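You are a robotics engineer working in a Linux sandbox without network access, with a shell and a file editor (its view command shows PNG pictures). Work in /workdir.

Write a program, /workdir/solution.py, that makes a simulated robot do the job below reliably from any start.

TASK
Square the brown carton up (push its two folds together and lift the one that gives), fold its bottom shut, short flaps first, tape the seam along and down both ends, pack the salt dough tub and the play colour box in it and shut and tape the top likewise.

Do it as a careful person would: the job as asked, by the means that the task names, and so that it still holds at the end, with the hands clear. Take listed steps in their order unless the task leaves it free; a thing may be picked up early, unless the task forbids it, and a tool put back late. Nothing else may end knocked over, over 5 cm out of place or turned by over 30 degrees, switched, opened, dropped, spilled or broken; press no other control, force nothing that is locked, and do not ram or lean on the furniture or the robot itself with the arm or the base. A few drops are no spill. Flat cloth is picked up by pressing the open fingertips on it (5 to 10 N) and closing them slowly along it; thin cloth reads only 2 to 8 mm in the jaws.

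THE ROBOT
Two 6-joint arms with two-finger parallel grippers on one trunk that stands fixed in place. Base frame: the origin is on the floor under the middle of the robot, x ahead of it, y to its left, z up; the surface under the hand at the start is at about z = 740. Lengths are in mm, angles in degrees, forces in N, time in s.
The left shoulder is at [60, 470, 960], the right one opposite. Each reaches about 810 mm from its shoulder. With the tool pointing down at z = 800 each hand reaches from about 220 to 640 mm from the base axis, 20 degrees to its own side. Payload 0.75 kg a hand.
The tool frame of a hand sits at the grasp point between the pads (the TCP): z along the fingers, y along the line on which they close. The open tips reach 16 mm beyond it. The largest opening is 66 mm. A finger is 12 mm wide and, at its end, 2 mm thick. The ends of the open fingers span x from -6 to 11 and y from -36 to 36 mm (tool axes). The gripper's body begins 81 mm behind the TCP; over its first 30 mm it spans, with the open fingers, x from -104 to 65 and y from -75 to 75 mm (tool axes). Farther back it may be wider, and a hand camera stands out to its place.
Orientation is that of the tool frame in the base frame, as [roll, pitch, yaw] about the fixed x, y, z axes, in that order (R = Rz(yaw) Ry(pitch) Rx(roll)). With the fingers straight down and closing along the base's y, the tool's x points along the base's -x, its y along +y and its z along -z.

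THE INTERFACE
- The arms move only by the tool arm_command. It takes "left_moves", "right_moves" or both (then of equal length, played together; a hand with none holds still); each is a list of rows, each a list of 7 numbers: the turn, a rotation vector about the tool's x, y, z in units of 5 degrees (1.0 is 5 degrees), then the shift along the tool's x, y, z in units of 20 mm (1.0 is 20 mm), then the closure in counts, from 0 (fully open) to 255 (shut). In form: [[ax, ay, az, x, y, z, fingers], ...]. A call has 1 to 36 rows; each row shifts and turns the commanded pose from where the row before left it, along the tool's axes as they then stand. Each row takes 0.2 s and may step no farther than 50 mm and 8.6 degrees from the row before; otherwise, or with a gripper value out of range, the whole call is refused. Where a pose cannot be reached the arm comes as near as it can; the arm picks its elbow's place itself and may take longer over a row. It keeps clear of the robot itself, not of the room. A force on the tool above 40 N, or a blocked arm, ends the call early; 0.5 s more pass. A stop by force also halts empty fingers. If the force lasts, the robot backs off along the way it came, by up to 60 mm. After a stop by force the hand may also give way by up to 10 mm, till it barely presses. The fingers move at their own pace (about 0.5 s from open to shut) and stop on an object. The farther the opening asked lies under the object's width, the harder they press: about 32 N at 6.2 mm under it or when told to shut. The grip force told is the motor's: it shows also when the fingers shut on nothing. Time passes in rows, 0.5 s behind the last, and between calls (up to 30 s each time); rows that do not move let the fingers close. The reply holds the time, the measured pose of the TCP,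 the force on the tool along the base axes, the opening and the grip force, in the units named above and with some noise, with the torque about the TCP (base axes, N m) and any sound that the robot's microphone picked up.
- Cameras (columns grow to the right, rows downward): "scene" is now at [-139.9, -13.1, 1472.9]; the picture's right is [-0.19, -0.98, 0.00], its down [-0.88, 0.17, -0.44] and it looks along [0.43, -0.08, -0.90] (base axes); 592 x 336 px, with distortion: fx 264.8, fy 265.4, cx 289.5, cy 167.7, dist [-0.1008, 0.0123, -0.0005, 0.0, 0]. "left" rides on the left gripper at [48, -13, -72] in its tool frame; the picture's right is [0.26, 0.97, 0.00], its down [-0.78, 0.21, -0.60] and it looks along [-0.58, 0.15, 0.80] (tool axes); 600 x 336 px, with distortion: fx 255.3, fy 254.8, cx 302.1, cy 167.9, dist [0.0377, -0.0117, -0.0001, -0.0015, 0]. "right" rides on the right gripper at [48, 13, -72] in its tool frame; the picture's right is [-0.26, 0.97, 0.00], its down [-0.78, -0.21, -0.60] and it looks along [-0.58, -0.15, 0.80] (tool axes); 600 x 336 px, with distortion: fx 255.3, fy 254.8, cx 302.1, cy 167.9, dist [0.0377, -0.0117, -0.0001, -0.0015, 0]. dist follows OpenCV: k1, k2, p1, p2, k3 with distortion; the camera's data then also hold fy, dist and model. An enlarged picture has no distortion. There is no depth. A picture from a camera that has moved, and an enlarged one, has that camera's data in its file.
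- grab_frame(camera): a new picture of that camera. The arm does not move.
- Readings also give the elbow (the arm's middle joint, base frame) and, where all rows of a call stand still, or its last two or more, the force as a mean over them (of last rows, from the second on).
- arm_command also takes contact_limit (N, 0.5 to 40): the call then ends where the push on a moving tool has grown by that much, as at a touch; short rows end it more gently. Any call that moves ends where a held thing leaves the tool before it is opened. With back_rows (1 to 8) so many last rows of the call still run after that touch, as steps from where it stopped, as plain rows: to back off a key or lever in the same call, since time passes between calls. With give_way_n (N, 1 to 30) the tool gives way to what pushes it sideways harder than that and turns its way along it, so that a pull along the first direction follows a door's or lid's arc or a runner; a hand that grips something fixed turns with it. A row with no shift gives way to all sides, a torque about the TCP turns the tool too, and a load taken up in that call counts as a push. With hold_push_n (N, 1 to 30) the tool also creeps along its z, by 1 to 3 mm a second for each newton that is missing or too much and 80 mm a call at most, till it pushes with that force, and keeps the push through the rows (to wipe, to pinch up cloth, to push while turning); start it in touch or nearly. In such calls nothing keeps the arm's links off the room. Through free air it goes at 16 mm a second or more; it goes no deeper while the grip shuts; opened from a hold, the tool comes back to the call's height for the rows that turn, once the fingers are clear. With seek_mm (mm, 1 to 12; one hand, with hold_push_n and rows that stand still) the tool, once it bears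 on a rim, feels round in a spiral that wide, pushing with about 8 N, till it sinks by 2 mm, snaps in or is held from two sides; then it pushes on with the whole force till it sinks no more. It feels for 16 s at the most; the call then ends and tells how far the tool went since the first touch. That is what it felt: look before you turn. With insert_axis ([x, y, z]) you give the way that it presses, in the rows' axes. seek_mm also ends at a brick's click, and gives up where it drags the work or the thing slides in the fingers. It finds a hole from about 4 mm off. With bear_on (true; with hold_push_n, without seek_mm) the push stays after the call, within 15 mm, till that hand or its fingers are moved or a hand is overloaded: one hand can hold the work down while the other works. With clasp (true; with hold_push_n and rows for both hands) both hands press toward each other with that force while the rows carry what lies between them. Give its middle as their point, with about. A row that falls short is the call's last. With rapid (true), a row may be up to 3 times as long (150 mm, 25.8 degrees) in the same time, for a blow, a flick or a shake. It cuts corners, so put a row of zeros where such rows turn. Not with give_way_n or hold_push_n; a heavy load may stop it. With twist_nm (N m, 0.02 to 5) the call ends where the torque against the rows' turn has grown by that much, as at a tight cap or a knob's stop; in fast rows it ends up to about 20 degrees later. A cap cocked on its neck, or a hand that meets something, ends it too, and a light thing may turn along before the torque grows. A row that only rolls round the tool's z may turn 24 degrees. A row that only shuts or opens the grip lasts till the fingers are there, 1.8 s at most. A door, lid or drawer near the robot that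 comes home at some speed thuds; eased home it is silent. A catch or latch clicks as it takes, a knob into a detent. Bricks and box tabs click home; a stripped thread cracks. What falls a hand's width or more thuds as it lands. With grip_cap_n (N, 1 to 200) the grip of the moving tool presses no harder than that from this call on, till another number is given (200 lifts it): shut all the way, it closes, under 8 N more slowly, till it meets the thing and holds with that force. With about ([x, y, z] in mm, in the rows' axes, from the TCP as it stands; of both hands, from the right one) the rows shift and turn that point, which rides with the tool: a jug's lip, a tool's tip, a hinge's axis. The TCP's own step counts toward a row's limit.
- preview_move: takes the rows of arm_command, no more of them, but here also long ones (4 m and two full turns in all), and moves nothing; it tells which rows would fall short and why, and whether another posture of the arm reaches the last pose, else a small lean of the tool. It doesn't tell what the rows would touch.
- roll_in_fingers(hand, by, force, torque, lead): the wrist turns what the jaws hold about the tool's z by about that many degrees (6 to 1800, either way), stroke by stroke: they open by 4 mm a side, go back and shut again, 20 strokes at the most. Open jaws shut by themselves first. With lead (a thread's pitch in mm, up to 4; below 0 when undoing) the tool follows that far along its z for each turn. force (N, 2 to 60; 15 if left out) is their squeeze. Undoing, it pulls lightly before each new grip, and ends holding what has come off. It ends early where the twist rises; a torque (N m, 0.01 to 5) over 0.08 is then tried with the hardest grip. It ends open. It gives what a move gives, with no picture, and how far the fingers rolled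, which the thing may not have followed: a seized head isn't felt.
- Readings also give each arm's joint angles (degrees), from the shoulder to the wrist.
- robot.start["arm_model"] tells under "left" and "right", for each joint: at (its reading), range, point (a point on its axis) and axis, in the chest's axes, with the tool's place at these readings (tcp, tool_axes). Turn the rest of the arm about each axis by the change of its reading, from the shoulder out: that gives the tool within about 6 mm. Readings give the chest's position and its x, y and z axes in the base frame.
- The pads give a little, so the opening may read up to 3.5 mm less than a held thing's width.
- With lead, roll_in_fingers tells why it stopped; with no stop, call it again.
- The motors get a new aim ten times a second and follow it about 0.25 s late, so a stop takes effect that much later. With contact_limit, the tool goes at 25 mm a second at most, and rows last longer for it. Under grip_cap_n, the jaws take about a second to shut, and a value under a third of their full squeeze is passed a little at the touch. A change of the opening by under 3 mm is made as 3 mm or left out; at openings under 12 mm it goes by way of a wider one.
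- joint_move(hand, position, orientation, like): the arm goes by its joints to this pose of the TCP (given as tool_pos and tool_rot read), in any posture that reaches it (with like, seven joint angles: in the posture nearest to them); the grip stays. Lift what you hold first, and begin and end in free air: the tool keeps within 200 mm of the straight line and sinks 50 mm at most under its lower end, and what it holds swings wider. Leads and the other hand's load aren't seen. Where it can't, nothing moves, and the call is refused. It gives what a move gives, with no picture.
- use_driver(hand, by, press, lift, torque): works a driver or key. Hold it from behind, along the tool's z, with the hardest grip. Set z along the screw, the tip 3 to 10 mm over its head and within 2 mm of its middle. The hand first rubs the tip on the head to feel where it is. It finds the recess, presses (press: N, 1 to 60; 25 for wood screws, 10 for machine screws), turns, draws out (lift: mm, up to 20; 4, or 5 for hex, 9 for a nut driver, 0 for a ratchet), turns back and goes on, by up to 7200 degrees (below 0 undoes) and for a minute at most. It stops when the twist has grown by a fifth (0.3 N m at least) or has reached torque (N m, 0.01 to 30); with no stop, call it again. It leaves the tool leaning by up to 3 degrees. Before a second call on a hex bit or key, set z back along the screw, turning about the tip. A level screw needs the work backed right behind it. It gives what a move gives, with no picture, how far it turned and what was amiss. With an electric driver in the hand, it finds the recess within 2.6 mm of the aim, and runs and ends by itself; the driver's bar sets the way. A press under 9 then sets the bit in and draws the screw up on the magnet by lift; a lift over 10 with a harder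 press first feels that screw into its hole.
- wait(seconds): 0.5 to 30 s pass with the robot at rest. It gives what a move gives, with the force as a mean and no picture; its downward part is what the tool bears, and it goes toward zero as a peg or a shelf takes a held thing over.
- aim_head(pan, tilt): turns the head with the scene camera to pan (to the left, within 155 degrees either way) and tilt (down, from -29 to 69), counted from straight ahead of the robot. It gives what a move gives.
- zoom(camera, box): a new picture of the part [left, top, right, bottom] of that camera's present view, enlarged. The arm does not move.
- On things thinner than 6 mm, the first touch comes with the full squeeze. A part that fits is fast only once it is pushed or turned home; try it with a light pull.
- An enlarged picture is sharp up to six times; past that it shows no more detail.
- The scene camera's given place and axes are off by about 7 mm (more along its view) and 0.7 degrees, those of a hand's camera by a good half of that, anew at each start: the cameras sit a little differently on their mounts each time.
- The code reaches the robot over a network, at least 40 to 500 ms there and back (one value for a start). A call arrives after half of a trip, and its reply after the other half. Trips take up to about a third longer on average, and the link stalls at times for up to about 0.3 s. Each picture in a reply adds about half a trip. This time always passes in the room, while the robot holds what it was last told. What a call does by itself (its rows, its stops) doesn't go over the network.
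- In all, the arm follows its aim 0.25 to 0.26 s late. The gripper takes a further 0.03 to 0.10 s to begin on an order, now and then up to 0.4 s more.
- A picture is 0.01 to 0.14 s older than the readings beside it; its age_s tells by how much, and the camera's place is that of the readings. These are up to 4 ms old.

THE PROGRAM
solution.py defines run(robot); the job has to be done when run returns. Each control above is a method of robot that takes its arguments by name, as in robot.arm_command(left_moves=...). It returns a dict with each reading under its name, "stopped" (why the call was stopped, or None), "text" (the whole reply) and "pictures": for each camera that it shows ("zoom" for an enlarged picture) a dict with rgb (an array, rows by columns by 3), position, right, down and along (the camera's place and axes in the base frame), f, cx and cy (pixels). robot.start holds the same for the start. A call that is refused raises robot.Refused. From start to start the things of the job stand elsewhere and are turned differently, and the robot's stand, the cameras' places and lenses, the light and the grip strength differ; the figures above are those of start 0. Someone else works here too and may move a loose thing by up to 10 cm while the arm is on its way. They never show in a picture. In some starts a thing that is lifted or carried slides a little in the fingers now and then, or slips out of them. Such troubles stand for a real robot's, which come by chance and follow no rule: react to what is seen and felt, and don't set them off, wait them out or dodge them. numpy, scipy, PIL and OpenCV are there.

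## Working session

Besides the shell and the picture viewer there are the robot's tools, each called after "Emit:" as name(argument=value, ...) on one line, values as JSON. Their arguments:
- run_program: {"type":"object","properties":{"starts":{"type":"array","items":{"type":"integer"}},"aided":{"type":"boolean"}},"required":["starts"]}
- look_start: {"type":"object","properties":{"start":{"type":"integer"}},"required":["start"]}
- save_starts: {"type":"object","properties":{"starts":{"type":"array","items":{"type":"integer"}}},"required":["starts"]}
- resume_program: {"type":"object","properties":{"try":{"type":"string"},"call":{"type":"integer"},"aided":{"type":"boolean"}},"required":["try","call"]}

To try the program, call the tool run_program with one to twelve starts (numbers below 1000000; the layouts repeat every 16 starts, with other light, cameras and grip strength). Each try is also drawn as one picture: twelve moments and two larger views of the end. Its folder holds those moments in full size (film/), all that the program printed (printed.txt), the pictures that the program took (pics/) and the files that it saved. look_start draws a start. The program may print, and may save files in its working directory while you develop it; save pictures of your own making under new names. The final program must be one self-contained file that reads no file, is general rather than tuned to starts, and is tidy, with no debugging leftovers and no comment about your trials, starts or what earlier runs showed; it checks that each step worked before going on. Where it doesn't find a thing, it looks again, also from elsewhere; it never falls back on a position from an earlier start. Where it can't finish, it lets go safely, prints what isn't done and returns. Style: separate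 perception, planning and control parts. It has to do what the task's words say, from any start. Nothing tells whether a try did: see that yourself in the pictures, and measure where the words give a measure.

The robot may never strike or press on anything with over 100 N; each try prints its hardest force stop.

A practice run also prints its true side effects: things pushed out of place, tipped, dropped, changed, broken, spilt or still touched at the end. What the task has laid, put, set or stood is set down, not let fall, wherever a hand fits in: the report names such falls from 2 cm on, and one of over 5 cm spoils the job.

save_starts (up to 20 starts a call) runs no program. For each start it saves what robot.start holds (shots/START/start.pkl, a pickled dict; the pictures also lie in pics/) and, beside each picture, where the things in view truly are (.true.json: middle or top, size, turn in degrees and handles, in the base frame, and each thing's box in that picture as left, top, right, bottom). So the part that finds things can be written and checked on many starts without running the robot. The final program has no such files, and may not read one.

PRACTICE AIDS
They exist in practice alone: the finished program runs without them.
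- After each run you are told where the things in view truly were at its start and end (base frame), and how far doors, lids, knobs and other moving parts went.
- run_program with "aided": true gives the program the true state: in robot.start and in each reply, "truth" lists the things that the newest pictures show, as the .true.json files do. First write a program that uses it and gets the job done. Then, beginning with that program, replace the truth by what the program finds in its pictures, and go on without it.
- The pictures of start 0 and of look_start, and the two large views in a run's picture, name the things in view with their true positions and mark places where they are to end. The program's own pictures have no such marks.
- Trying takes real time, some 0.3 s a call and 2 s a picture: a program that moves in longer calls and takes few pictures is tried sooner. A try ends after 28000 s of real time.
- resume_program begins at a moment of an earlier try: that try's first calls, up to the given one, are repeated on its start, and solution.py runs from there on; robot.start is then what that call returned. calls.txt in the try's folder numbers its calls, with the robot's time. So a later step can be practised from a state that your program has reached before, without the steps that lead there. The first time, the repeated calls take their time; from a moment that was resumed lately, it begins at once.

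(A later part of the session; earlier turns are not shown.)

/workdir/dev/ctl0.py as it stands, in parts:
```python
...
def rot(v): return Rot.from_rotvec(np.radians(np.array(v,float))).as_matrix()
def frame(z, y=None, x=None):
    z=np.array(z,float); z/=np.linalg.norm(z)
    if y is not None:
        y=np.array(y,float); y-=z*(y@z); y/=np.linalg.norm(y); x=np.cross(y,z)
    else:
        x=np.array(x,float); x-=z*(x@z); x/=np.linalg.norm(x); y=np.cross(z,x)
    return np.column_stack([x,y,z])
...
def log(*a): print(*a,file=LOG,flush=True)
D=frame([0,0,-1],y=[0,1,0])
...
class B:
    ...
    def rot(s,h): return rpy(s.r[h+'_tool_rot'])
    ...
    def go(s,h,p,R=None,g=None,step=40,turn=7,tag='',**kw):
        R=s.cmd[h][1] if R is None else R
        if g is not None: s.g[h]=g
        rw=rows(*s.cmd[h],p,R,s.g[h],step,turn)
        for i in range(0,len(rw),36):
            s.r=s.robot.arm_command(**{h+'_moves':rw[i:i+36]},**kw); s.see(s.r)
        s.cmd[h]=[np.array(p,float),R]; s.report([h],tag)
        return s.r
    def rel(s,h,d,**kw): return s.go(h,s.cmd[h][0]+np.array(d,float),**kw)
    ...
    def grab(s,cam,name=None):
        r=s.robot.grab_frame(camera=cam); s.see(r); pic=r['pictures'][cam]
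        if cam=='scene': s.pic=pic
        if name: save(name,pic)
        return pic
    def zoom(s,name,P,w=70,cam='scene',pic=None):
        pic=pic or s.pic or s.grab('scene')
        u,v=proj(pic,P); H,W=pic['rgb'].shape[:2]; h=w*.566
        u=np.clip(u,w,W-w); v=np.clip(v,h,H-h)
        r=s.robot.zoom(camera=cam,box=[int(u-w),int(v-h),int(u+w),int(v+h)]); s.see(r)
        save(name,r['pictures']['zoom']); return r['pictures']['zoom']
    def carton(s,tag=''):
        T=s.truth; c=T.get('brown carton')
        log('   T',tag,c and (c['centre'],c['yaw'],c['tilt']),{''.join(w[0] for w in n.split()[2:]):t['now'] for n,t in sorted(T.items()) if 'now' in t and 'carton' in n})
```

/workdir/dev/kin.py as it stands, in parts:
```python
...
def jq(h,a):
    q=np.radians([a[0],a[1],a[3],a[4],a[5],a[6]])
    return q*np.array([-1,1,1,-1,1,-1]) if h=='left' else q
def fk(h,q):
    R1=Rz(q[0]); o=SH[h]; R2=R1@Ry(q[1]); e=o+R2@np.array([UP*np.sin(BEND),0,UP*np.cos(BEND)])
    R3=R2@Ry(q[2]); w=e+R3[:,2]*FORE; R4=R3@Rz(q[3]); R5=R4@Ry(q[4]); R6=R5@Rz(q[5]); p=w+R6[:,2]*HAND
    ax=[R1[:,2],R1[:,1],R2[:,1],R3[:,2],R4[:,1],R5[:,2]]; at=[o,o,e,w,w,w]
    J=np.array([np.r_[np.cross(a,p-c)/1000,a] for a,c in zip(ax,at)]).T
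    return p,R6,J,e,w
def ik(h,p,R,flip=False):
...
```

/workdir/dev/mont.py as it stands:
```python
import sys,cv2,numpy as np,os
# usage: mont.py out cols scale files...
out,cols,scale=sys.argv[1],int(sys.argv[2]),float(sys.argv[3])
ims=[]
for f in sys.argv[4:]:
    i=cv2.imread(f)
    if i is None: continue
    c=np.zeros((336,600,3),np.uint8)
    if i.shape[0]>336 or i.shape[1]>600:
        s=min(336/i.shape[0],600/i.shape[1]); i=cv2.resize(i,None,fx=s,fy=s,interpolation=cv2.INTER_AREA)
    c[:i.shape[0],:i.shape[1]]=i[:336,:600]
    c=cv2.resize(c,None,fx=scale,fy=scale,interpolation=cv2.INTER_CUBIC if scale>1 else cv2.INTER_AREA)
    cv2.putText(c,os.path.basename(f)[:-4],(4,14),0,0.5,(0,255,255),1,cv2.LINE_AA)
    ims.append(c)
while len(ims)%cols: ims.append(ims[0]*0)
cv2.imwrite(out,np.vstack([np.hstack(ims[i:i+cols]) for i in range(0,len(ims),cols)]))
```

```bash
cd /workdir; cd $(ls -d runs/*/ | tail -1); cat log.txt;  python3 ../../dev/mont.py ../../view/a.png 3 1 s?.png
```

```text
   1.8  l cmd [403.  129.1 865.5] err [3.6 0.8 5.4] [-0.1 -0.7  0.2] F [1.3, -0.9, 3.2] op 0.0 
   3.6  r cmd [ 403.  -259.1  865.5] err [0.4 3.6 5.6] [ 0.5 -0.6  0.1] F [0.7, 0.8, 3.4] op 0.0 
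   6.6  l cmd [403.  124.1 752.5] err [4.5 1.2 4. ] [-0.1 -0.4  0.3] F [-1.4, 0.5, 2.6] op 0.0 
   8.4  r cmd [ 403.  -254.1  752.5] err [3.2 2.  5.1] [ 0.7 -0.4 -0.4] F [-0.3, -0.1, 3.1] op 0.0 
   T  ([403.0, 5.0, 742.0], -90.0, 0) {'bbf': 0.0, 'btf': 0.0, 'bw': 178.0, 'fbf': 0.0, 'ftf': 0.0, 'lbf': 0.0, 'ltf': 0.0, 'lw': 2.0}
   9.3  l cmd [403.  112.1 752.5] err [0.7 3.4 1.6] [ 0.1 -0.1 -0.2] F [-8.0, 7.1, 2.6] op 0.0 
   9.3  r cmd [ 403.  -242.1  752.5] err [-1.1  0.2  2.9] [ 0.5 -0.1 -0.1] F [-6.2, -5.4, 2.3] op 0.0 
   T  ([403.0, 5.0, 742.0], -90.0, 0) {'bbf': 0.0, 'btf': 0.0, 'bw': 178.0, 'fbf': 0.0, 'ftf': 0.0, 'lbf': 0.0, 'ltf': 0.0, 'lw': 2.0}
  10.2  l cmd [397.5 105.1 752.5] err [5.9 8.9 1.3] [ 0.3 -0.1  0.4] F [-6.5, 10.1, 5.1] op 0.0 
  10.2  r cmd [ 398.5 -234.1  752.5] err [ 0.5 -2.3  2.2] [ 0.4  0.1 -0.4] F [-4.8, -4.3, 3.4] op 0.0 
   T  ([403.0, 6.0, 742.0], -90.0, 0) {'bbf': 0.0, 'btf': 0.0, 'bw': 178.0, 'fbf': 0.0, 'ftf': 0.0, 'lbf': 0.0, 'ltf': 0.0, 'lw': 2.0}
  11.1  l cmd [392.   98.1 752.5] err [11.5 15.8  1.2] [ 0.7 -0.1  1. ] F [-8.7, 15.0, 8.0] op 0.0 
  11.1  r cmd [ 394.  -226.1  752.5] err [  5.3 -10.2   2. ] [ 0.1  0.2 -1.1] F [-2.1, -8.7, 6.0] op 0.0 
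   T  ([403.0, 6.0, 742.0], -90.0, 0) {'bbf': 0.0, 'btf': 0.0, 'bw': 178.0, 'fbf': 0.0, 'ftf': 0.0, 'lbf': 0.0, 'ltf': 0.0, 'lw': 2.0}
  12.1  l cmd [386.5  91.1 752.5] err [17.1 22.9  1.2] [ 1.  -0.1  1.8] F [-7.1, 17.4, 9.6] op 0.0 
  12.1  r cmd [ 389.5 -218.1  752.5] err [ 10.2 -18.3   1.7] [-0.1  0.1 -1.9] F [-3.9, -13.9, 8.8] op 0.0 
   T  ([403.0, 6.0, 742.0], -90.0, 0) {'bbf': 0.0, 'btf': 0.0, 'bw': 178.0, 'fbf': 0.0, 'ftf': 0.0, 'lbf': 0.0, 'ltf': 0.0, 'lw': 2.0}
  12.9  l cmd [381.   84.1 752.5] err [22.6 29.9  1.1] [ 1.3 -0.1  2.4] F [-6.4, 21.0, 10.4] op 0.0 
  12.9  r cmd [ 385.  -210.1  752.5] err [ 15.  -26.2   1.5] [-0.4  0.2 -2.8] F [-1.2, -18.0, 9.2] op 0.0 
   T  ([403.0, 6.0, 742.0], -90.0, 0) {'bbf': 0.0, 'btf': 0.0, 'bw': 178.0, 'fbf': 0.1, 'ftf': 0.0, 'lbf': 0.0, 'ltf': 0.0, 'lw': 2.0}
  13.9  l cmd [375.5  77.1 752.5] err [28.2 37.   1.1] [ 1.7 -0.1  3. ] F [-8.4, 26.2, 12.6] op 0.0 
  13.9  r cmd [ 380.5 -202.1  752.5] err [ 19.7 -34.2   1.3] [-0.7  0.1 -3.6] F [-0.3, -23.0, 11.7] op 0.0 
   T  ([403.0, 6.0, 742.0], -90.0, 0) {'bbf': 0.0, 'btf': 0.0, 'bw': 178.0, 'fbf': 0.1, 'ftf': 0.1, 'lbf': 0.0, 'ltf': 0.0, 'lw': 2.0}
  14.8  l cmd [370.   70.1 752.5] err [33.8 44.1  1. ] [2.2 0.1 3.6] F [-8.6, 31.2, 16.4] op 0.0 
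  14.8  r cmd [ 376.  -194.1  752.5] err [ 24.5 -42.1   1.2] [-0.9  0.2 -4.3] F [-0.5, -27.6, 15.5] op 0.0 
   T  ([403.0, 6.0, 742.0], -90.0, 0) {'bbf': 0.0, 'btf': 0.0, 'bw': 178.0, 'fbf': 0.1, 'ftf': 0.1, 'lbf': 0.0, 'ltf': 0.0, 'lw': 2.0}
  16.0  l cmd [364.5  63.1 752.5] err [39.  51.2  1.6] [2.5 0.2 3.9] F [0.2, -0.3, 1.7] op 0.0 stopped in row 1 (left hand): the force on the tool passed its limit at 40 N (the readings are from after the stop); the commanded pose is now the measured one stops so far: 1, the hardest at 40 N stopped in row 1 (left hand): the force on the tool passed its limit at 40 N (the readings are from after the stop); the commanded pose is now the measured one
  16.0  r cmd [ 371.5 -186.1  752.5] err [ 28.1 -50.8   1.5] [-1.3  0.3 -5.1] F [-2.4, -1.6, 2.6] op 0.0 stopped in row 1 (left hand): the force on the tool passed its limit at 40 N (the readings are from after the stop); the commanded pose is now the measured one stops so far: 1, the hardest at 40 N stopped in row 1 (left hand): the force on the tool passed its limit at 40 N (the readings are from after the stop); the commanded pose is now the measured one
   T  ([404.0, 6.0, 742.0], -90.0, 0) {'bbf': 0.0, 'btf': 0.0, 'bw': 178.0, 'fbf': 0.1, 'ftf': 0.1, 'lbf': 0.0, 'ltf': 0.0, 'lw': 2.0}
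```

```bash
cd /workdir; cat > dev/fitk.py <<'EOF'
import numpy as np,json,sys
exec(open('/workdir/dev/kin.py').read())
A=[]
for f in sys.argv[1:]:
    for l in open(f):
        d=json.loads(l)
        if d['st']: continue
        q=jq(d['h'],d['q']); qc=ik(d['h'],np.array(d['p']),np.array(d['R']))
        J=fk(d['h'],q)[2]; tau=J.T@np.r_[d['F'],d['M']]
        A.append(np.r_[np.degrees(q-qc),tau,d['h']=='left'])
A=np.array(A)
for h in(1,0):
  a=A[A[:,12]==h]
  for j in range(6):
    k=np.polyfit(np.radians(a[:,j]),a[:,6+j],1); print(h,j,k.round(2),'res',np.std(np.polyval(k,np.radians(a[:,j]))-a[:,6+j]).round(2),'range',a[:,j].min().round(1),a[:,j].max().round(1))
EOF
python3 dev/fitk.py runs/007*/raw.txt
python3 - <<'EOF'
import pickle,numpy as np,cv2
def ray(p,u,v):
    K=np.array([[p['f'],0,p['cx']],[0,p['fy'],p['cy']],[0,0,1]])
    x,y=cv2.undistortPoints(np.array([[[u,v]]],float),K,p['dist'])[0,0]
    return p['along']+x*p['right']+y*p['down']
def hit(p,u,v,z):
    d=ray(p,u,v); return (p['position']+d*(z-p['position'][2])/d[2]).round()
p=pickle.load(open('shots/8/start.pkl','rb'))['pictures']['scene']
for u,v in [(100,373),(450,346),(818,310)]: print(hit(p,u/1.6,v/1.6,833))
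for u,v in [(100,342),(450,316),(765,287)]: print(hit(p,u/1.6,v/1.6,740))
EOF
cat dev/ctl0.py dev/kin.py > solution.py; cat >> solution.py <<'EOF'
def run(robot):
    b=B(robot)
    robot.aim_head(pan=-5,tilt=52); b.grab('scene')
    def look(h,name,P,w=50):
        pic=b.grab(h,name); b.zoom(name+'z',P,w,h,pic)
    R=rot([0,-10,0])@D
    b.go('right',[290,-190,850],R,g=0); b.go('right',[270,-190,780],R)
    look('right','a',[288,-225,748])
    b.go('right',[290,-50,850],R,g=0); b.go('right',[270,-60,780],R)
    look('right','b',[288,-45,748],70)
    b.go('right',[300,-250,900],D)
    b.go('left',[330,105,850],R); b.go('left',[330,105,775],R)
    look('left','c',[355,105,746])
    b.go('left',[330,105,900],R)
    # silhouettes of the left hand, seen by the right camera
    Rv=frame([0.35,1,-0.75],x=[0,-0.75,-1])
    b.go('right',[330,-150,930],D)
    Rv=rot([0,0,90])@rot([0,-50,0])@D
    b.go('right',[350,-130,900],Rv)
    for n,yaw,g in [('d',0,255),('e',0,0),('f',90,255),('g',90,0)]:
        b.go('left',[370,80,880],rot([0,0,-yaw])@D,g=g); b.rel('left',(0,0,0))
        look('right',n,[370,80,920],170); log(n,b.r['left_tool_pos'],b.r['left_tool_rot'])
EOF
```

```text
1 0 [76.27 -0.61] res 0.24 range 0.2 5.9
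1 1 [160.79   0.61] res 0.68 range -1.0 -0.3
1 2 [247.83   1.36] res 0.5 range -0.5 1.2
1 3 [70.09 -0.21] res 0.29 range 0.1 2.2
1 4 [153.07   0.46] res 0.86 range 0.1 1.4
1 5 [16.35 -0.03] res 0.04 range -0.2 0.6
0 0 [7.902e+01 3.000e-02] res 0.29 range -6.6 0.4
0 1 [87.59 -0.56] res 1.13 range -0.6 -0.4
0 2 [248.68   0.55] res 0.5 range -0.3 0.6
0 3 [62.9  -0.87] res 0.35 range -1.3 0.9
0 4 [18.2  0.6] res 0.46 range -0.0 0.9
0 5 [5.68 0.01] res 0.04 range -1.1 0.1
[182. 480. 833.]
[176. -23. 833.]
[ 169. -589.  833.]
[283. 565. 740.]
[275. -30. 740.]
[ 269. -593.  740.]
```

Emit:
run_program(starts=[12])

```text
start 12: the program ran to its end; ended at 28 s after 34 calls; force stops 0; side effects: none; picture: runs/008_start12/film.png
truly, at the start (base frame, mm): brown carton middle [403.0, 5.0, 742.0], turned -90.0 degrees; salt dough tub middle [442.0, 196.0, 771.0], turned 13.0 degrees; brown carton inside top [361.0, 5.0, 813.0], turned -90.0 degrees; play colour box middle [466.0, 296.0, 765.0], turned -91.0 degrees; brown carton back bottom flap middle [319.0, -135.0, 751.0], turned to 0.0 degrees (shut 90.0, open 0.0); brown carton back wall middle [403.0, -135.0, 751.0], turned to 178.0 degrees (shut 90.0, open 0.0); brown carton front bottom flap middle [319.0, 5.0, 742.0], turned to 0.0 degrees (shut 90.0, open 0.0); brown carton left bottom flap middle [323.0, 35.0, 748.0], turned to 0.0 degrees (shut 90.0, open 0.0); brown carton back top flap middle [487.0, -135.0, 751.0], turned to 0.0 degrees (shut 90.0, open 0.0); brown carton left wall middle [403.0, 35.0, 748.0], turned to 2.0 degrees (shut 90.0, open 0.0); brown carton front top flap middle [487.0, 5.0, 742.0], turned to 0.0 degrees (shut 90.0, open 0.0); brown carton left top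 flap middle [483.0, 35.0, 748.0], turned to 0.0 degrees (shut 90.0, open 0.0); pin cap middle [423.0, 450.0, 749.0], turned 90.0 degrees; press piston middle [528.0, 445.0, 777.0], turned 90.0 degrees; noodle die middle [328.0, 450.0, 747.0], turned 90.0 degrees; red tape gun middle [442.0, -371.0, 769.0], turned 10.0 degrees
truly, at the end (base frame, mm): brown carton middle [403.0, 5.0, 742.0], turned -90.0 degrees; salt dough tub middle [442.0, 196.0, 771.0], turned 13.0 degrees; brown carton inside top [361.0, 5.0, 813.0], turned -90.0 degrees; play colour box middle [466.0, 296.0, 765.0], turned -91.0 degrees; brown carton left wall middle [403.0, 35.0, 748.0], turned to 2.0 degrees (shut 90.0, open 0.0); brown carton left bottom flap middle [323.0, 35.0, 748.0], turned to 0.0 degrees (shut 90.0, open 0.0); brown carton back bottom flap middle [319.0, -135.0, 751.0], turned to 0.0 degrees (shut 90.0, open 0.0); brown carton front bottom flap middle [319.0, 5.0, 742.0], turned to 0.0 degrees (shut 90.0, open 0.0); brown carton back wall middle [403.0, -135.0, 751.0], turned to 178.0 degrees (shut 90.0, open 0.0); brown carton left top flap middle [483.0, 35.0, 748.0], turned to 0.0 degrees (shut 90.0, open 0.0); brown carton front top flap middle [487.0, 5.0, 742.0], turned to 0.0 degrees (shut 90.0, open 0.0); brown carton back top flap middle [487.0, -135.0, 751.0], turned to 0.0 degrees (shut 90.0, open 0.0); red tape gun middle [442.0, -371.0, 769.0], turned 10.0 degrees; noodle die middle [328.0, 450.0, 747.0], turned 90.0 degrees; pin cap middle [423.0, 450.0, 749.0], turned 90.0 degrees; press piston middle [528.0, 445.0, 777.0], turned 90.0 degrees
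truly, parts that move: brown carton back bottom flap turns from 90 (shut) to 0 (open) degrees: 0 at the start, 0 to 0 on the way, 0 at the end; brown carton back wall turns from 90 (shut) to 0 (open) degrees: 178 at the start, 178 to 178 on the way, 178 at the end; brown carton front bottom flap turns from 90 (shut) to 0 (open) degrees: 0 at the start, 0 to 0 on the way, 0 at the end; brown carton left bottom flap turns from 90 (shut) to 0 (open) degrees: 0 at the start, 0 to 0 on the way, 0 at the end; brown carton back top flap turns from 90 (shut) to 0 (open) degrees: 0 at the start, 0 to 0 on the way, 0 at the end; brown carton left wall turns from 90 (shut) to 0 (open) degrees: 2 at the start, 2 to 2 on the way, 2 at the end; brown carton front top flap turns from 90 (shut) to 0 (open) degrees: 0 at the start, 0 to 0 on the way, 0 at the end; brown carton left top flap turns from 90 (shut) to 0 (open) degrees: 0 at the start, 0 to 0 on the way, 0 at the end
```

```bash
cd /workdir; cd $(ls -d runs/*/ | tail -1); grep -v cmd log.txt;  python3 ../../dev/mont.py ../../view/a.png 3 1 ?z.png
```

```text
d [369.7, 82.1, 879.9] [179.6, 0.2, -180.0]
e [369.9, 81.8, 880.3] [179.6, 0.2, -180.0]
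f [370.6, 81.0, 880.0] [179.7, -0.4, 90.6]
g [370.6, 80.9, 880.0] [179.7, -0.4, 90.3]
```

View /workdir/view/a.png

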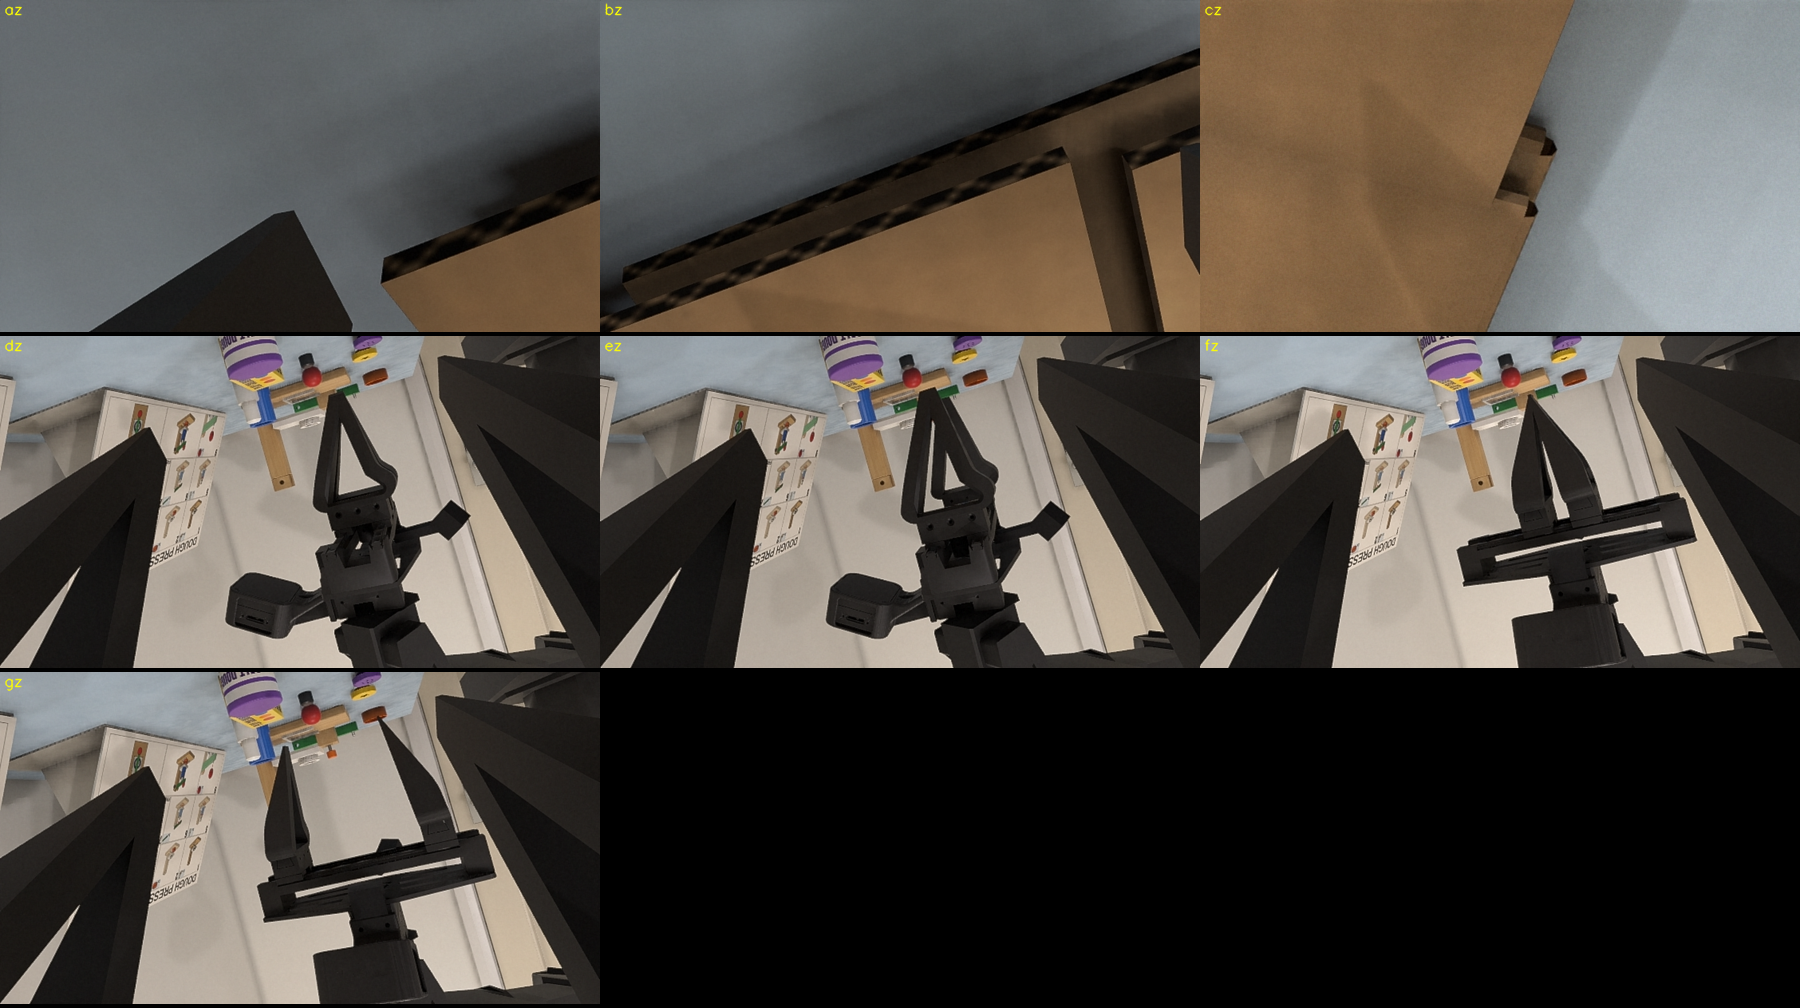

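```bash
cd /workdir; cat > dev/rect.py <<'EOF'
import json,numpy as np,cv2
def load(n):
    p={k:(np.array(v) if isinstance(v,list) else v) for k,v in json.load(open(n+'.json')).items()}; p['bgr']=cv2.imread(n+'.png'); return p
def projm(p,P):
    d=P-p['position']; z=d@p['along']; x=d@p['right']/z; y=d@p['down']/z
    k=p.get('dist',[0]*5); r2=x*x+y*y; s=1+k[0]*r2+k[1]*r2*r2
    return p['cx']+p['f']*x*s,p['cy']+p.get('fy',p['f'])*y*s
def rect(p,o,ex,ey,xr,yr,s=3,grid=20,gain=1):
    X,Y=np.meshgrid(np.arange(xr[0],xr[1],1/s),np.arange(yr[0],yr[1],1/s))
    u,v=projm(p,np.array(o,float)+X[...,None]*np.array(ex)+Y[...,None]*np.array(ey))
    im=cv2.remap(p['bgr'],u.astype('f4'),v.astype('f4'),cv2.INTER_CUBIC); im=np.clip(im*float(gain),0,255).astype('u1')
    ov=im.copy()
    if grid:
      for x in range(int(np.ceil(xr[0]/grid))*grid,xr[1],grid):
        cv2.line(ov,(int((x-xr[0])*s),0),(int((x-xr[0])*s),9999),(0,255,0),1); cv2.putText(im,str(x),(int((x-xr[0])*s),12),0,.4,(0,0,255))
      for y in range(int(np.ceil(yr[0]/grid))*grid,yr[1],grid):
        cv2.line(ov,(0,int((y-yr[0])*s)),(9999,int((y-yr[0])*s)),(0,255,0),1); cv2.putText(im,str(y),(0,int((y-yr[0])*s)),0,.4,(0,0,255))
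    return cv2.addWeighted(im,.7,ov,.3,0)
EOF
python3 - <<'EOF'
exec(open('dev/rect.py').read())
r='runs/008_start12/'
a=rect(load(r+'dz'),[369.7,72,879.9],[-1,0,0],[0,0,-1],(-120,100),(-190,40),2.6,gain=1.6)
b=rect(load(r+'fz'),[370.6,81,880],[-1,0,0],[0,0,-1],(-110,110),(-190,40),2.6,gain=1.6)
c=rect(load(r+'gz'),[370.6,81,880],[-1,0,0],[0,0,-1],(-110,110),(-190,40),2.6,gain=1.6)
cv2.imwrite('view/a.png',np.hstack([a,b,c]))
r='runs/004_start0/'
a=rect(load('runs/003_start0/gun1'),[436,-430,795],[0,-1,0],[-1,0,0],(-100,100),(-170,170),2.2)
b=rect(load(r+'a'),[436,-430,793],[0,-1,0],[-1,0,0],(-40,40),(-170,-34),5.5,10)
c=rect(load(r+'g'),[436,-430,785],[0,-1,0],[-1,0,0],(-100,100),(-170,170),2.2)
d=rect(load(r+'s2'),[436,-430,785],[0,-1,0],[-1,0,0],(-100,100),(-170,170),2.2)
h=min(i.shape[0] for i in(a,b,c,d))
cv2.imwrite('view/b.png',np.hstack([i[:h] for i in(a,b,c,d)]))
EOF
```

```text
(no output)
```

View /workdir/view/a.png

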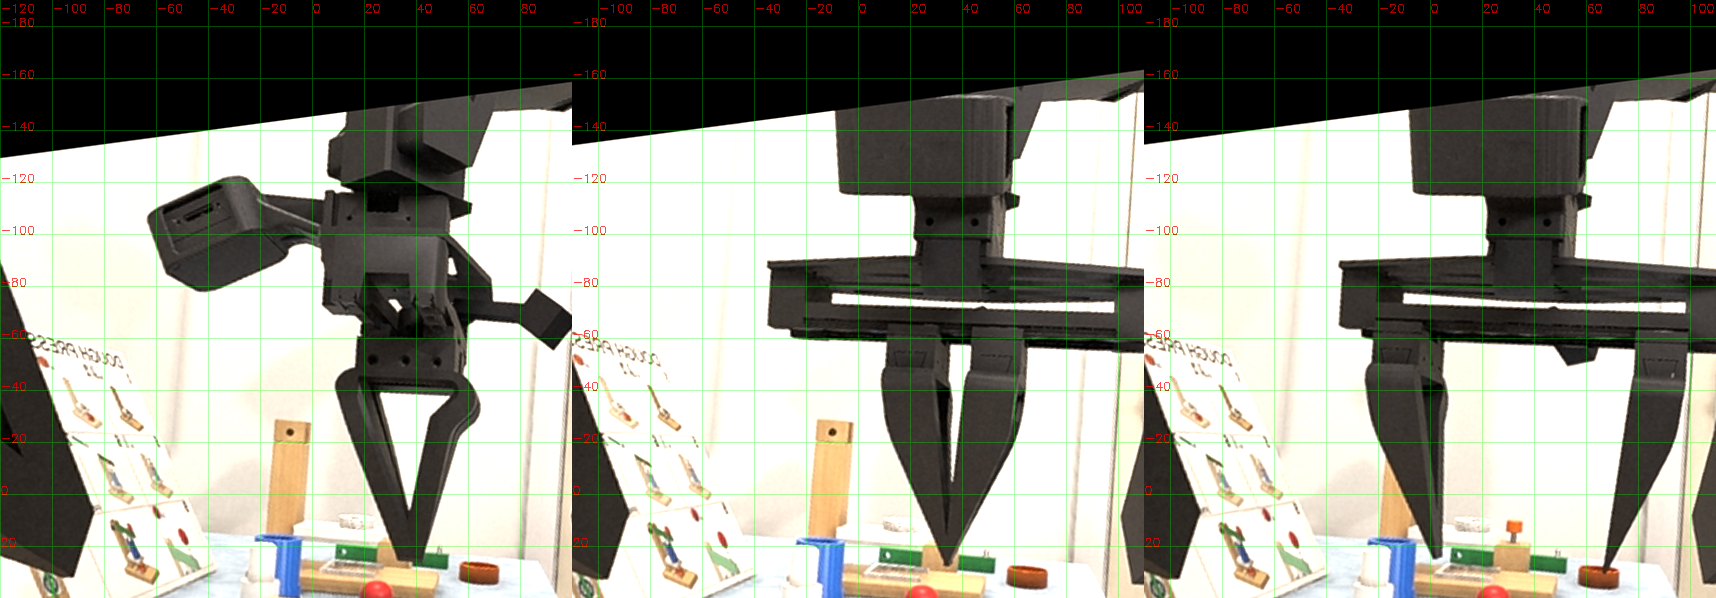

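View /workdir/view/b.png

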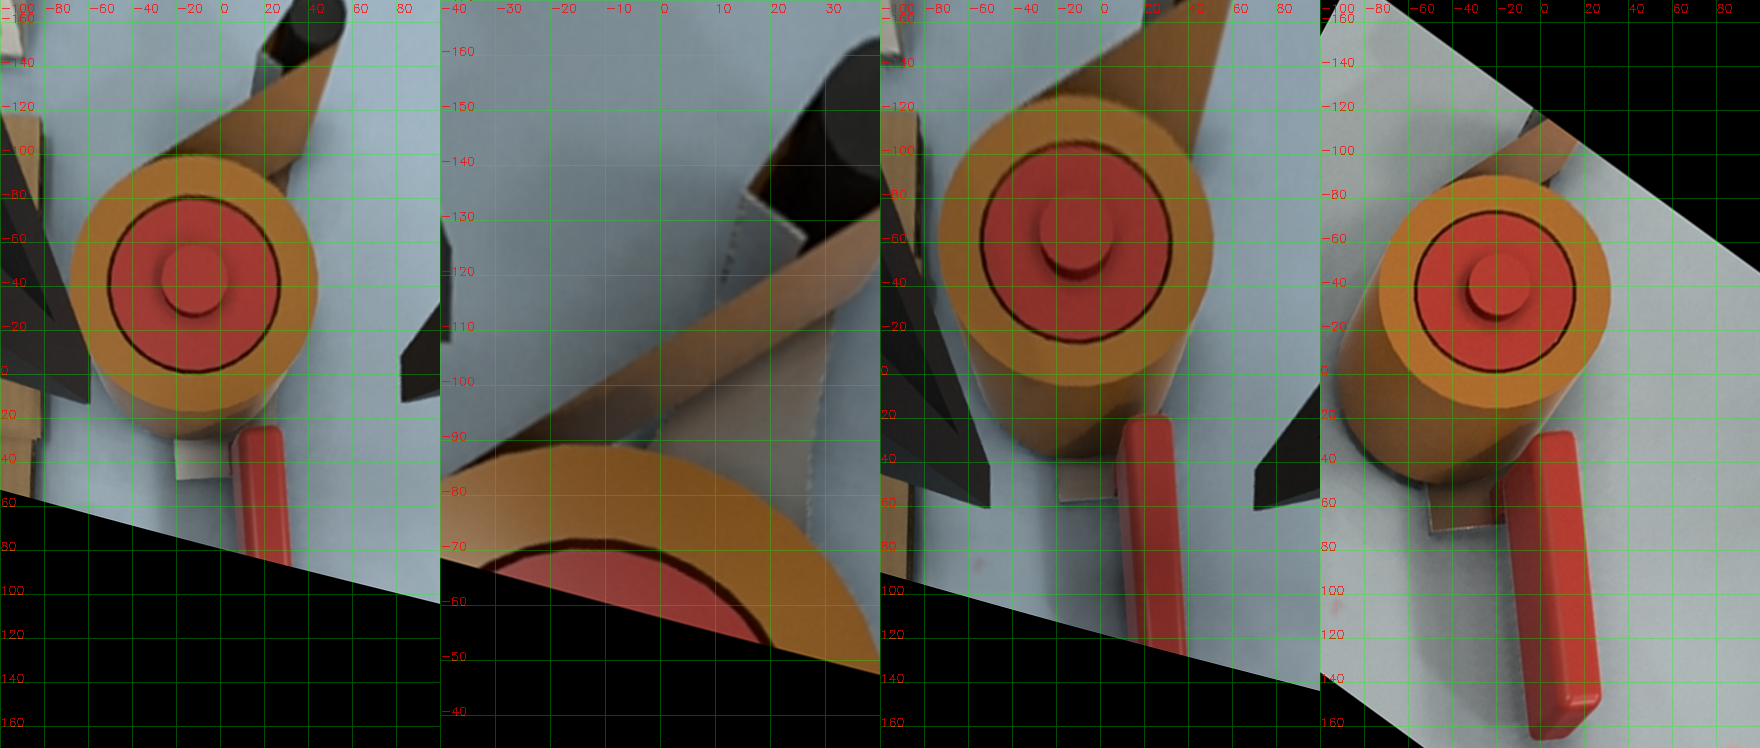

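```bash
cd /workdir
cat dev/ctl0.py dev/kin.py > solution.py; cat >> solution.py <<'EOF'
def run(robot):
    b=B(robot)
    def gun(tag=''):
        t=b.truth['red tape gun']; log('   G',tag,t['centre'],t['yaw'],t['tilt'],t['handles'],t['foot_top_z'],[n for n in b.truth if 'tape' in n])
    robot.aim_head(pan=-15,tilt=48); b.grab('scene')
    G=rot([0,0,10]); c=np.array([442,-371,769.])
    grip=np.array([-62,-18,0.]); p=c+G@grip
    b.go('left',[330,300,1000],D)
    b.go('right',p+[0,0,90],G@D,g=60); b.go('right',p+[0,0,-3],step=20)
    b.grab('right','h0')
    b.rel('right',(0,0,0),g=255); b.grab('right','h1'); b.grab('scene'); gun()
    b.rel('right',(0,0,60),step=10); b.grab('right','h2'); b.zoom('s0',c+[0,0,50],90); gun()
    b.rel('right',(0,0,200),step=20); b.grab('scene'); gun()
    ROL=D.T@(np.array([141.5,-50.5,0])-grip)
    def ori(nu): return rot([nu,0,0])@frame([1,0,0],x=[0,0,1])
    def at(P,nu): R=ori(nu); return np.array(P,float)-R@ROL,R
    b.go('right',[400,-260,1080],ori(0),turn=5,step=20); log(b.r['right_joint angles'])
    b.grab('right','h3'); b.zoom('s1',[400,-200,900],130); gun()
    b.go('right',*at([403,-180,800],-20),step=20); b.grab('scene'); gun(); b.zoom('s2',[400,-160,790],70)
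    for z in (775,765,755,750):
        b.go('right',*at([403,-180,z],-20),step=10); b.grab('scene'); gun()
    b.zoom('s3',[400,-160,790],70)
    for i,y in enumerate((-160,-130,-90)):
        b.go('right',*at([403,y,750],-20),step=10); b.zoom(f's{4+i}',[400,-130,790],70); gun(); b.carton()
    b.grab('right','h4')
EOF
```

```text
(no output)
```

Emit:
run_program(starts=[12], aided=true)

```text
start 12: the program ran to its end; ended at 31 s after 36 calls; force stops 0; side effects: parcel gun is still touched; picture: runs/009_start12/film.png
truly, at the start (base frame, mm): brown carton middle [403.0, 5.0, 742.0], turned -90.0 degrees; salt dough tub middle [442.0, 196.0, 771.0], turned 13.0 degrees; brown carton inside top [361.0, 5.0, 813.0], turned -90.0 degrees; play colour box middle [466.0, 296.0, 765.0], turned -91.0 degrees; brown carton back bottom flap middle [319.0, -135.0, 751.0], turned to 0.0 degrees (shut 90.0, open 0.0); brown carton back wall middle [403.0, -135.0, 751.0], turned to 178.0 degrees (shut 90.0, open 0.0); brown carton front bottom flap middle [319.0, 5.0, 742.0], turned to 0.0 degrees (shut 90.0, open 0.0); brown carton left bottom flap middle [323.0, 35.0, 748.0], turned to 0.0 degrees (shut 90.0, open 0.0); brown carton back top flap middle [487.0, -135.0, 751.0], turned to 0.0 degrees (shut 90.0, open 0.0); brown carton left wall middle [403.0, 35.0, 748.0], turned to 2.0 degrees (shut 90.0, open 0.0); brown carton front top flap middle [487.0, 5.0, 742.0], turned to 0.0 degrees (shut 90.0, open 0.0); brown carton left top flap middle [483.0, 35.0, 748.0], turned to 0.0 degrees (shut 90.0, open 0.0); pin cap middle [423.0, 450.0, 749.0], turned 90.0 degrees; press piston middle [528.0, 445.0, 777.0], turned 90.0 degrees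; noodle die middle [328.0, 450.0, 747.0], turned 90.0 degrees; red tape gun middle [442.0, -371.0, 769.0], turned 10.0 degrees
truly, at the end (base frame, mm): brown carton middle [403.0, 5.0, 742.0], turned -90.0 degrees; salt dough tub middle [442.0, 196.0, 771.0], turned 13.0 degrees; brown carton inside top [361.0, 5.0, 813.0], turned -90.0 degrees; play colour box middle [466.0, 296.0, 765.0], turned -91.0 degrees; red tape gun middle [455.0, -114.0, 892.0], turned -24.0 degrees; brown carton back wall middle [403.0, -135.0, 751.0], turned to 178.0 degrees (shut 90.0, open 0.0); brown carton back top flap middle [487.0, -135.0, 751.0], turned to 0.0 degrees (shut 90.0, open 0.0); brown carton back bottom flap middle [319.0, -135.0, 751.0], turned to 0.0 degrees (shut 90.0, open 0.0); brown carton left wall middle [403.0, 35.0, 748.0], turned to 2.0 degrees (shut 90.0, open 0.0); brown carton front top flap middle [487.0, 5.0, 742.0], turned to 0.0 degrees (shut 90.0, open 0.0); brown carton right bottom flap middle [323.0, -165.0, 744.0], turned to -0.0 degrees (shut 90.0, open 0.0); brown carton left top flap middle [483.0, 35.0, 748.0], turned to 0.0 degrees (shut 90.0, open 0.0); brown carton front bottom flap middle [319.0, 5.0, 742.0], turned to 0.0 degrees (shut 90.0, open 0.0); brown carton left bottom flap middle [323.0, 35.0, 748.0], turned to 0.0 degrees (shut 90.0, open 0.0); noodle die middle [328.0, 450.0, 747.0], turned 90.0 degrees; pin cap middle [423.0, 450.0, 749.0], turned 90.0 degrees
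truly, parts that move: brown carton back bottom flap turns from 90 (shut) to 0 (open) degrees: 0 at the start, 0 to 0 on the way, 0 at the end; brown carton back wall turns from 90 (shut) to 0 (open) degrees: 178 at the start, 178 to 178 on the way, 178 at the end; brown carton front bottom flap turns from 90 (shut) to 0 (open) degrees: 0 at the start, 0 to 0 on the way, 0 at the end; brown carton left bottom flap turns from 90 (shut) to 0 (open) degrees: 0 at the start, 0 to 0 on the way, 0 at the end; brown carton back top flap turns from 90 (shut) to 0 (open) degrees: 0 at the start, 0 to 0 on the way, 0 at the end; brown carton left wall turns from 90 (shut) to 0 (open) degrees: 2 at the start, 2 to 2 on the way, 2 at the end; brown carton front top flap turns from 90 (shut) to 0 (open) degrees: 0 at the start, 0 to 0 on the way, 0 at the end; brown carton left top flap turns from 90 (shut) to 0 (open) degrees: 0 at the start, 0 to 0 on the way, 0 at the end
```

```bash
cd /workdir; cd $(ls -d runs/*/ | tail -1); cat log.txt;  python3 ../../dev/mont.py ../../view/a.png 3 1 h?.png s?.png
```

```text
   2.4  l cmd [ 330.  300. 1000.] err [ 2.4 -2.4  0.1] [-0.1  0.1 -0.1] F [6.1, -5.2, 1.9] op 66.0 
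   4.8  r cmd [ 384.1 -399.5  859. ] err [2.4 5.  4.6] [ 0.8 -0.6 -0.1] F [1.3, 1.3, 3.5] op 49.9 
   6.3  r cmd [ 384.1 -399.5  766. ] err [4.  5.1 4.2] [ 0.9 -0.7 -0.1] F [1.7, -0.2, 2.5] op 49.9 
   7.4  r cmd [ 384.1 -399.5  766. ] err [2.8 5.9 2.9] [ 0.9 -0.5  0. ] F [2.1, 0.8, 6.6] op 21.8 
   G  [445.0, -375.0, 770.0] 4.0 2 [[353.0, -398.0, 769.0]] [738.0, 802.0] ['red tape gun']
   9.4  r cmd [ 384.1 -399.5  826. ] err [ -8.2   3.4 -10. ] [0.5 1.6 0.5] F [0.3, 1.0, -9.2] op 21.8 
   G  [434.0, -375.0, 804.0] 4.0 13 [[344.0, -399.0, 823.0]] [737.0, 870.0] ['red tape gun']
  12.2  r cmd [ 384.1 -399.5 1026. ] err [ -4.5   1.3 -12.5] [0.4 1.9 0.6] F [0.2, 0.4, -8.9] op 21.6 
   G  [408.0, -369.0, 952.0] 17.0 65 [[371.0, -398.0, 1035.0]] [796.0, 1109.0] ['red tape gun']
  19.9  r cmd [ 400. -260. 1080.] err [-1.5  2.2 -8.3] [ 0.2  1.2 -0.3] F [3.5, 8.6, -6.7] op 21.8 
[56.9, -7.2, 0.0, 136.4, -111.3, 64.4, -46.1]
   G  [445.0, -297.0, 1008.0] 1.0 129 [[386.0, -281.0, 1081.0]] [866.0, 1149.0] ['red tape gun']
  22.5  r cmd [ 403.  -140.9 1002.3] err [ 0.3 -4.3 -5.2] [ 0.1  0.9 -0.2] F [-2.2, -8.5, -1.6] op 21.6 
   G  [450.0, -204.0, 941.0] -23.0 126 [[395.0, -164.0, 1008.0]] [790.0, 1092.0] ['red tape gun']
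  23.9  r cmd [ 403.  -140.9  977.3] err [ 1.4 -3.5 -2.9] [ 0.   1.1 -0.6] F [-1.0, -3.9, -0.5] op 21.6 
   G  [451.0, -205.0, 920.0] -24.0 126 [[396.0, -164.0, 986.0]] [769.0, 1071.0] ['red tape gun']
  24.8  r cmd [ 403.  -140.9  967.3] err [ 1.6 -3.  -3.3] [ 0.1  1.1 -0.6] F [-0.5, -1.5, -0.5] op 21.6 
   G  [451.0, -204.0, 910.0] -24.0 126 [[396.0, -163.0, 976.0]] [759.0, 1061.0] ['red tape gun']
  25.7  r cmd [ 403.  -140.9  957.3] err [ 1.5 -2.5 -2.3] [ 0.1  1.1 -0.5] F [0.1, -1.7, 0.4] op 21.6 
   G  [451.0, -204.0, 901.0] -24.0 126 [[396.0, -163.0, 967.0]] [750.0, 1052.0] ['red tape gun']
  26.5  r cmd [ 403.  -140.9  952.3] err [ 1.6 -2.6 -1.4] [ 0.1  1.  -0.5] F [0.2, -2.1, 1.0] op 21.6 
   G  [451.0, -204.0, 897.0] -24.0 126 [[396.0, -163.0, 963.0]] [747.0, 1048.0] ['red tape gun']
  27.7  r cmd [ 403.  -120.9  952.3] err [ 0.7 -3.7 -3.5] [-0.1  0.9 -0.3] F [-2.7, -7.2, -0.7] op 21.6 
   G  [451.0, -185.0, 895.0] -23.0 126 [[396.0, -144.0, 961.0]] [744.0, 1046.0] ['red tape gun']
   T  ([403.0, 5.0, 742.0], -90.0, 0) {'bbf': 0.0, 'btf': 0.0, 'bw': 178.0, 'fbf': 0.0, 'ftf': 0.0, 'lbf': 0.0, 'ltf': 0.0, 'lw': 2.0, 'rbf': -0.0, 'rtf': -0.0, 'rw': 2.0}
  29.0  r cmd [403.  -90.9 952.3] err [ 1.5 -4.2 -3.7] [-0.1  0.9 -0.4] F [-2.3, -8.9, -0.4] op 21.6 
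   G  [452.0, -155.0, 894.0] -24.0 126 [[398.0, -114.0, 960.0]] [743.0, 1045.0] ['red tape gun']
   T  ([403.0, 5.0, 742.0], -90.0, 0) {'bbf': 0.0, 'btf': 0.0, 'bw': 178.0, 'fbf': 0.0, 'ftf': 0.0, 'lbf': 0.0, 'ltf': 0.0, 'lw': 2.0, 'rbf': -0.0, 'rtf': -0.0, 'rw': 2.0}
  30.7  r cmd [403.  -50.9 952.3] err [ 2.9 -4.6 -4.3] [-0.2  0.7 -0.4] F [-2.1, -9.7, -1.0] op 21.6 
   G  [455.0, -114.0, 892.0] -24.0 126 [[400.0, -74.0, 959.0]] [741.0, 1043.0] ['red tape gun']
   T  ([403.0, 5.0, 742.0], -90.0, 0) {'bbf': 0.0, 'btf': 0.0, 'bw': 178.0, 'fbf': 0.0, 'ftf': 0.0, 'lbf': 0.0, 'ltf': 0.0, 'lw': 2.0, 'rbf': -0.0, 'rtf': -0.0, 'rw': 2.0}
```

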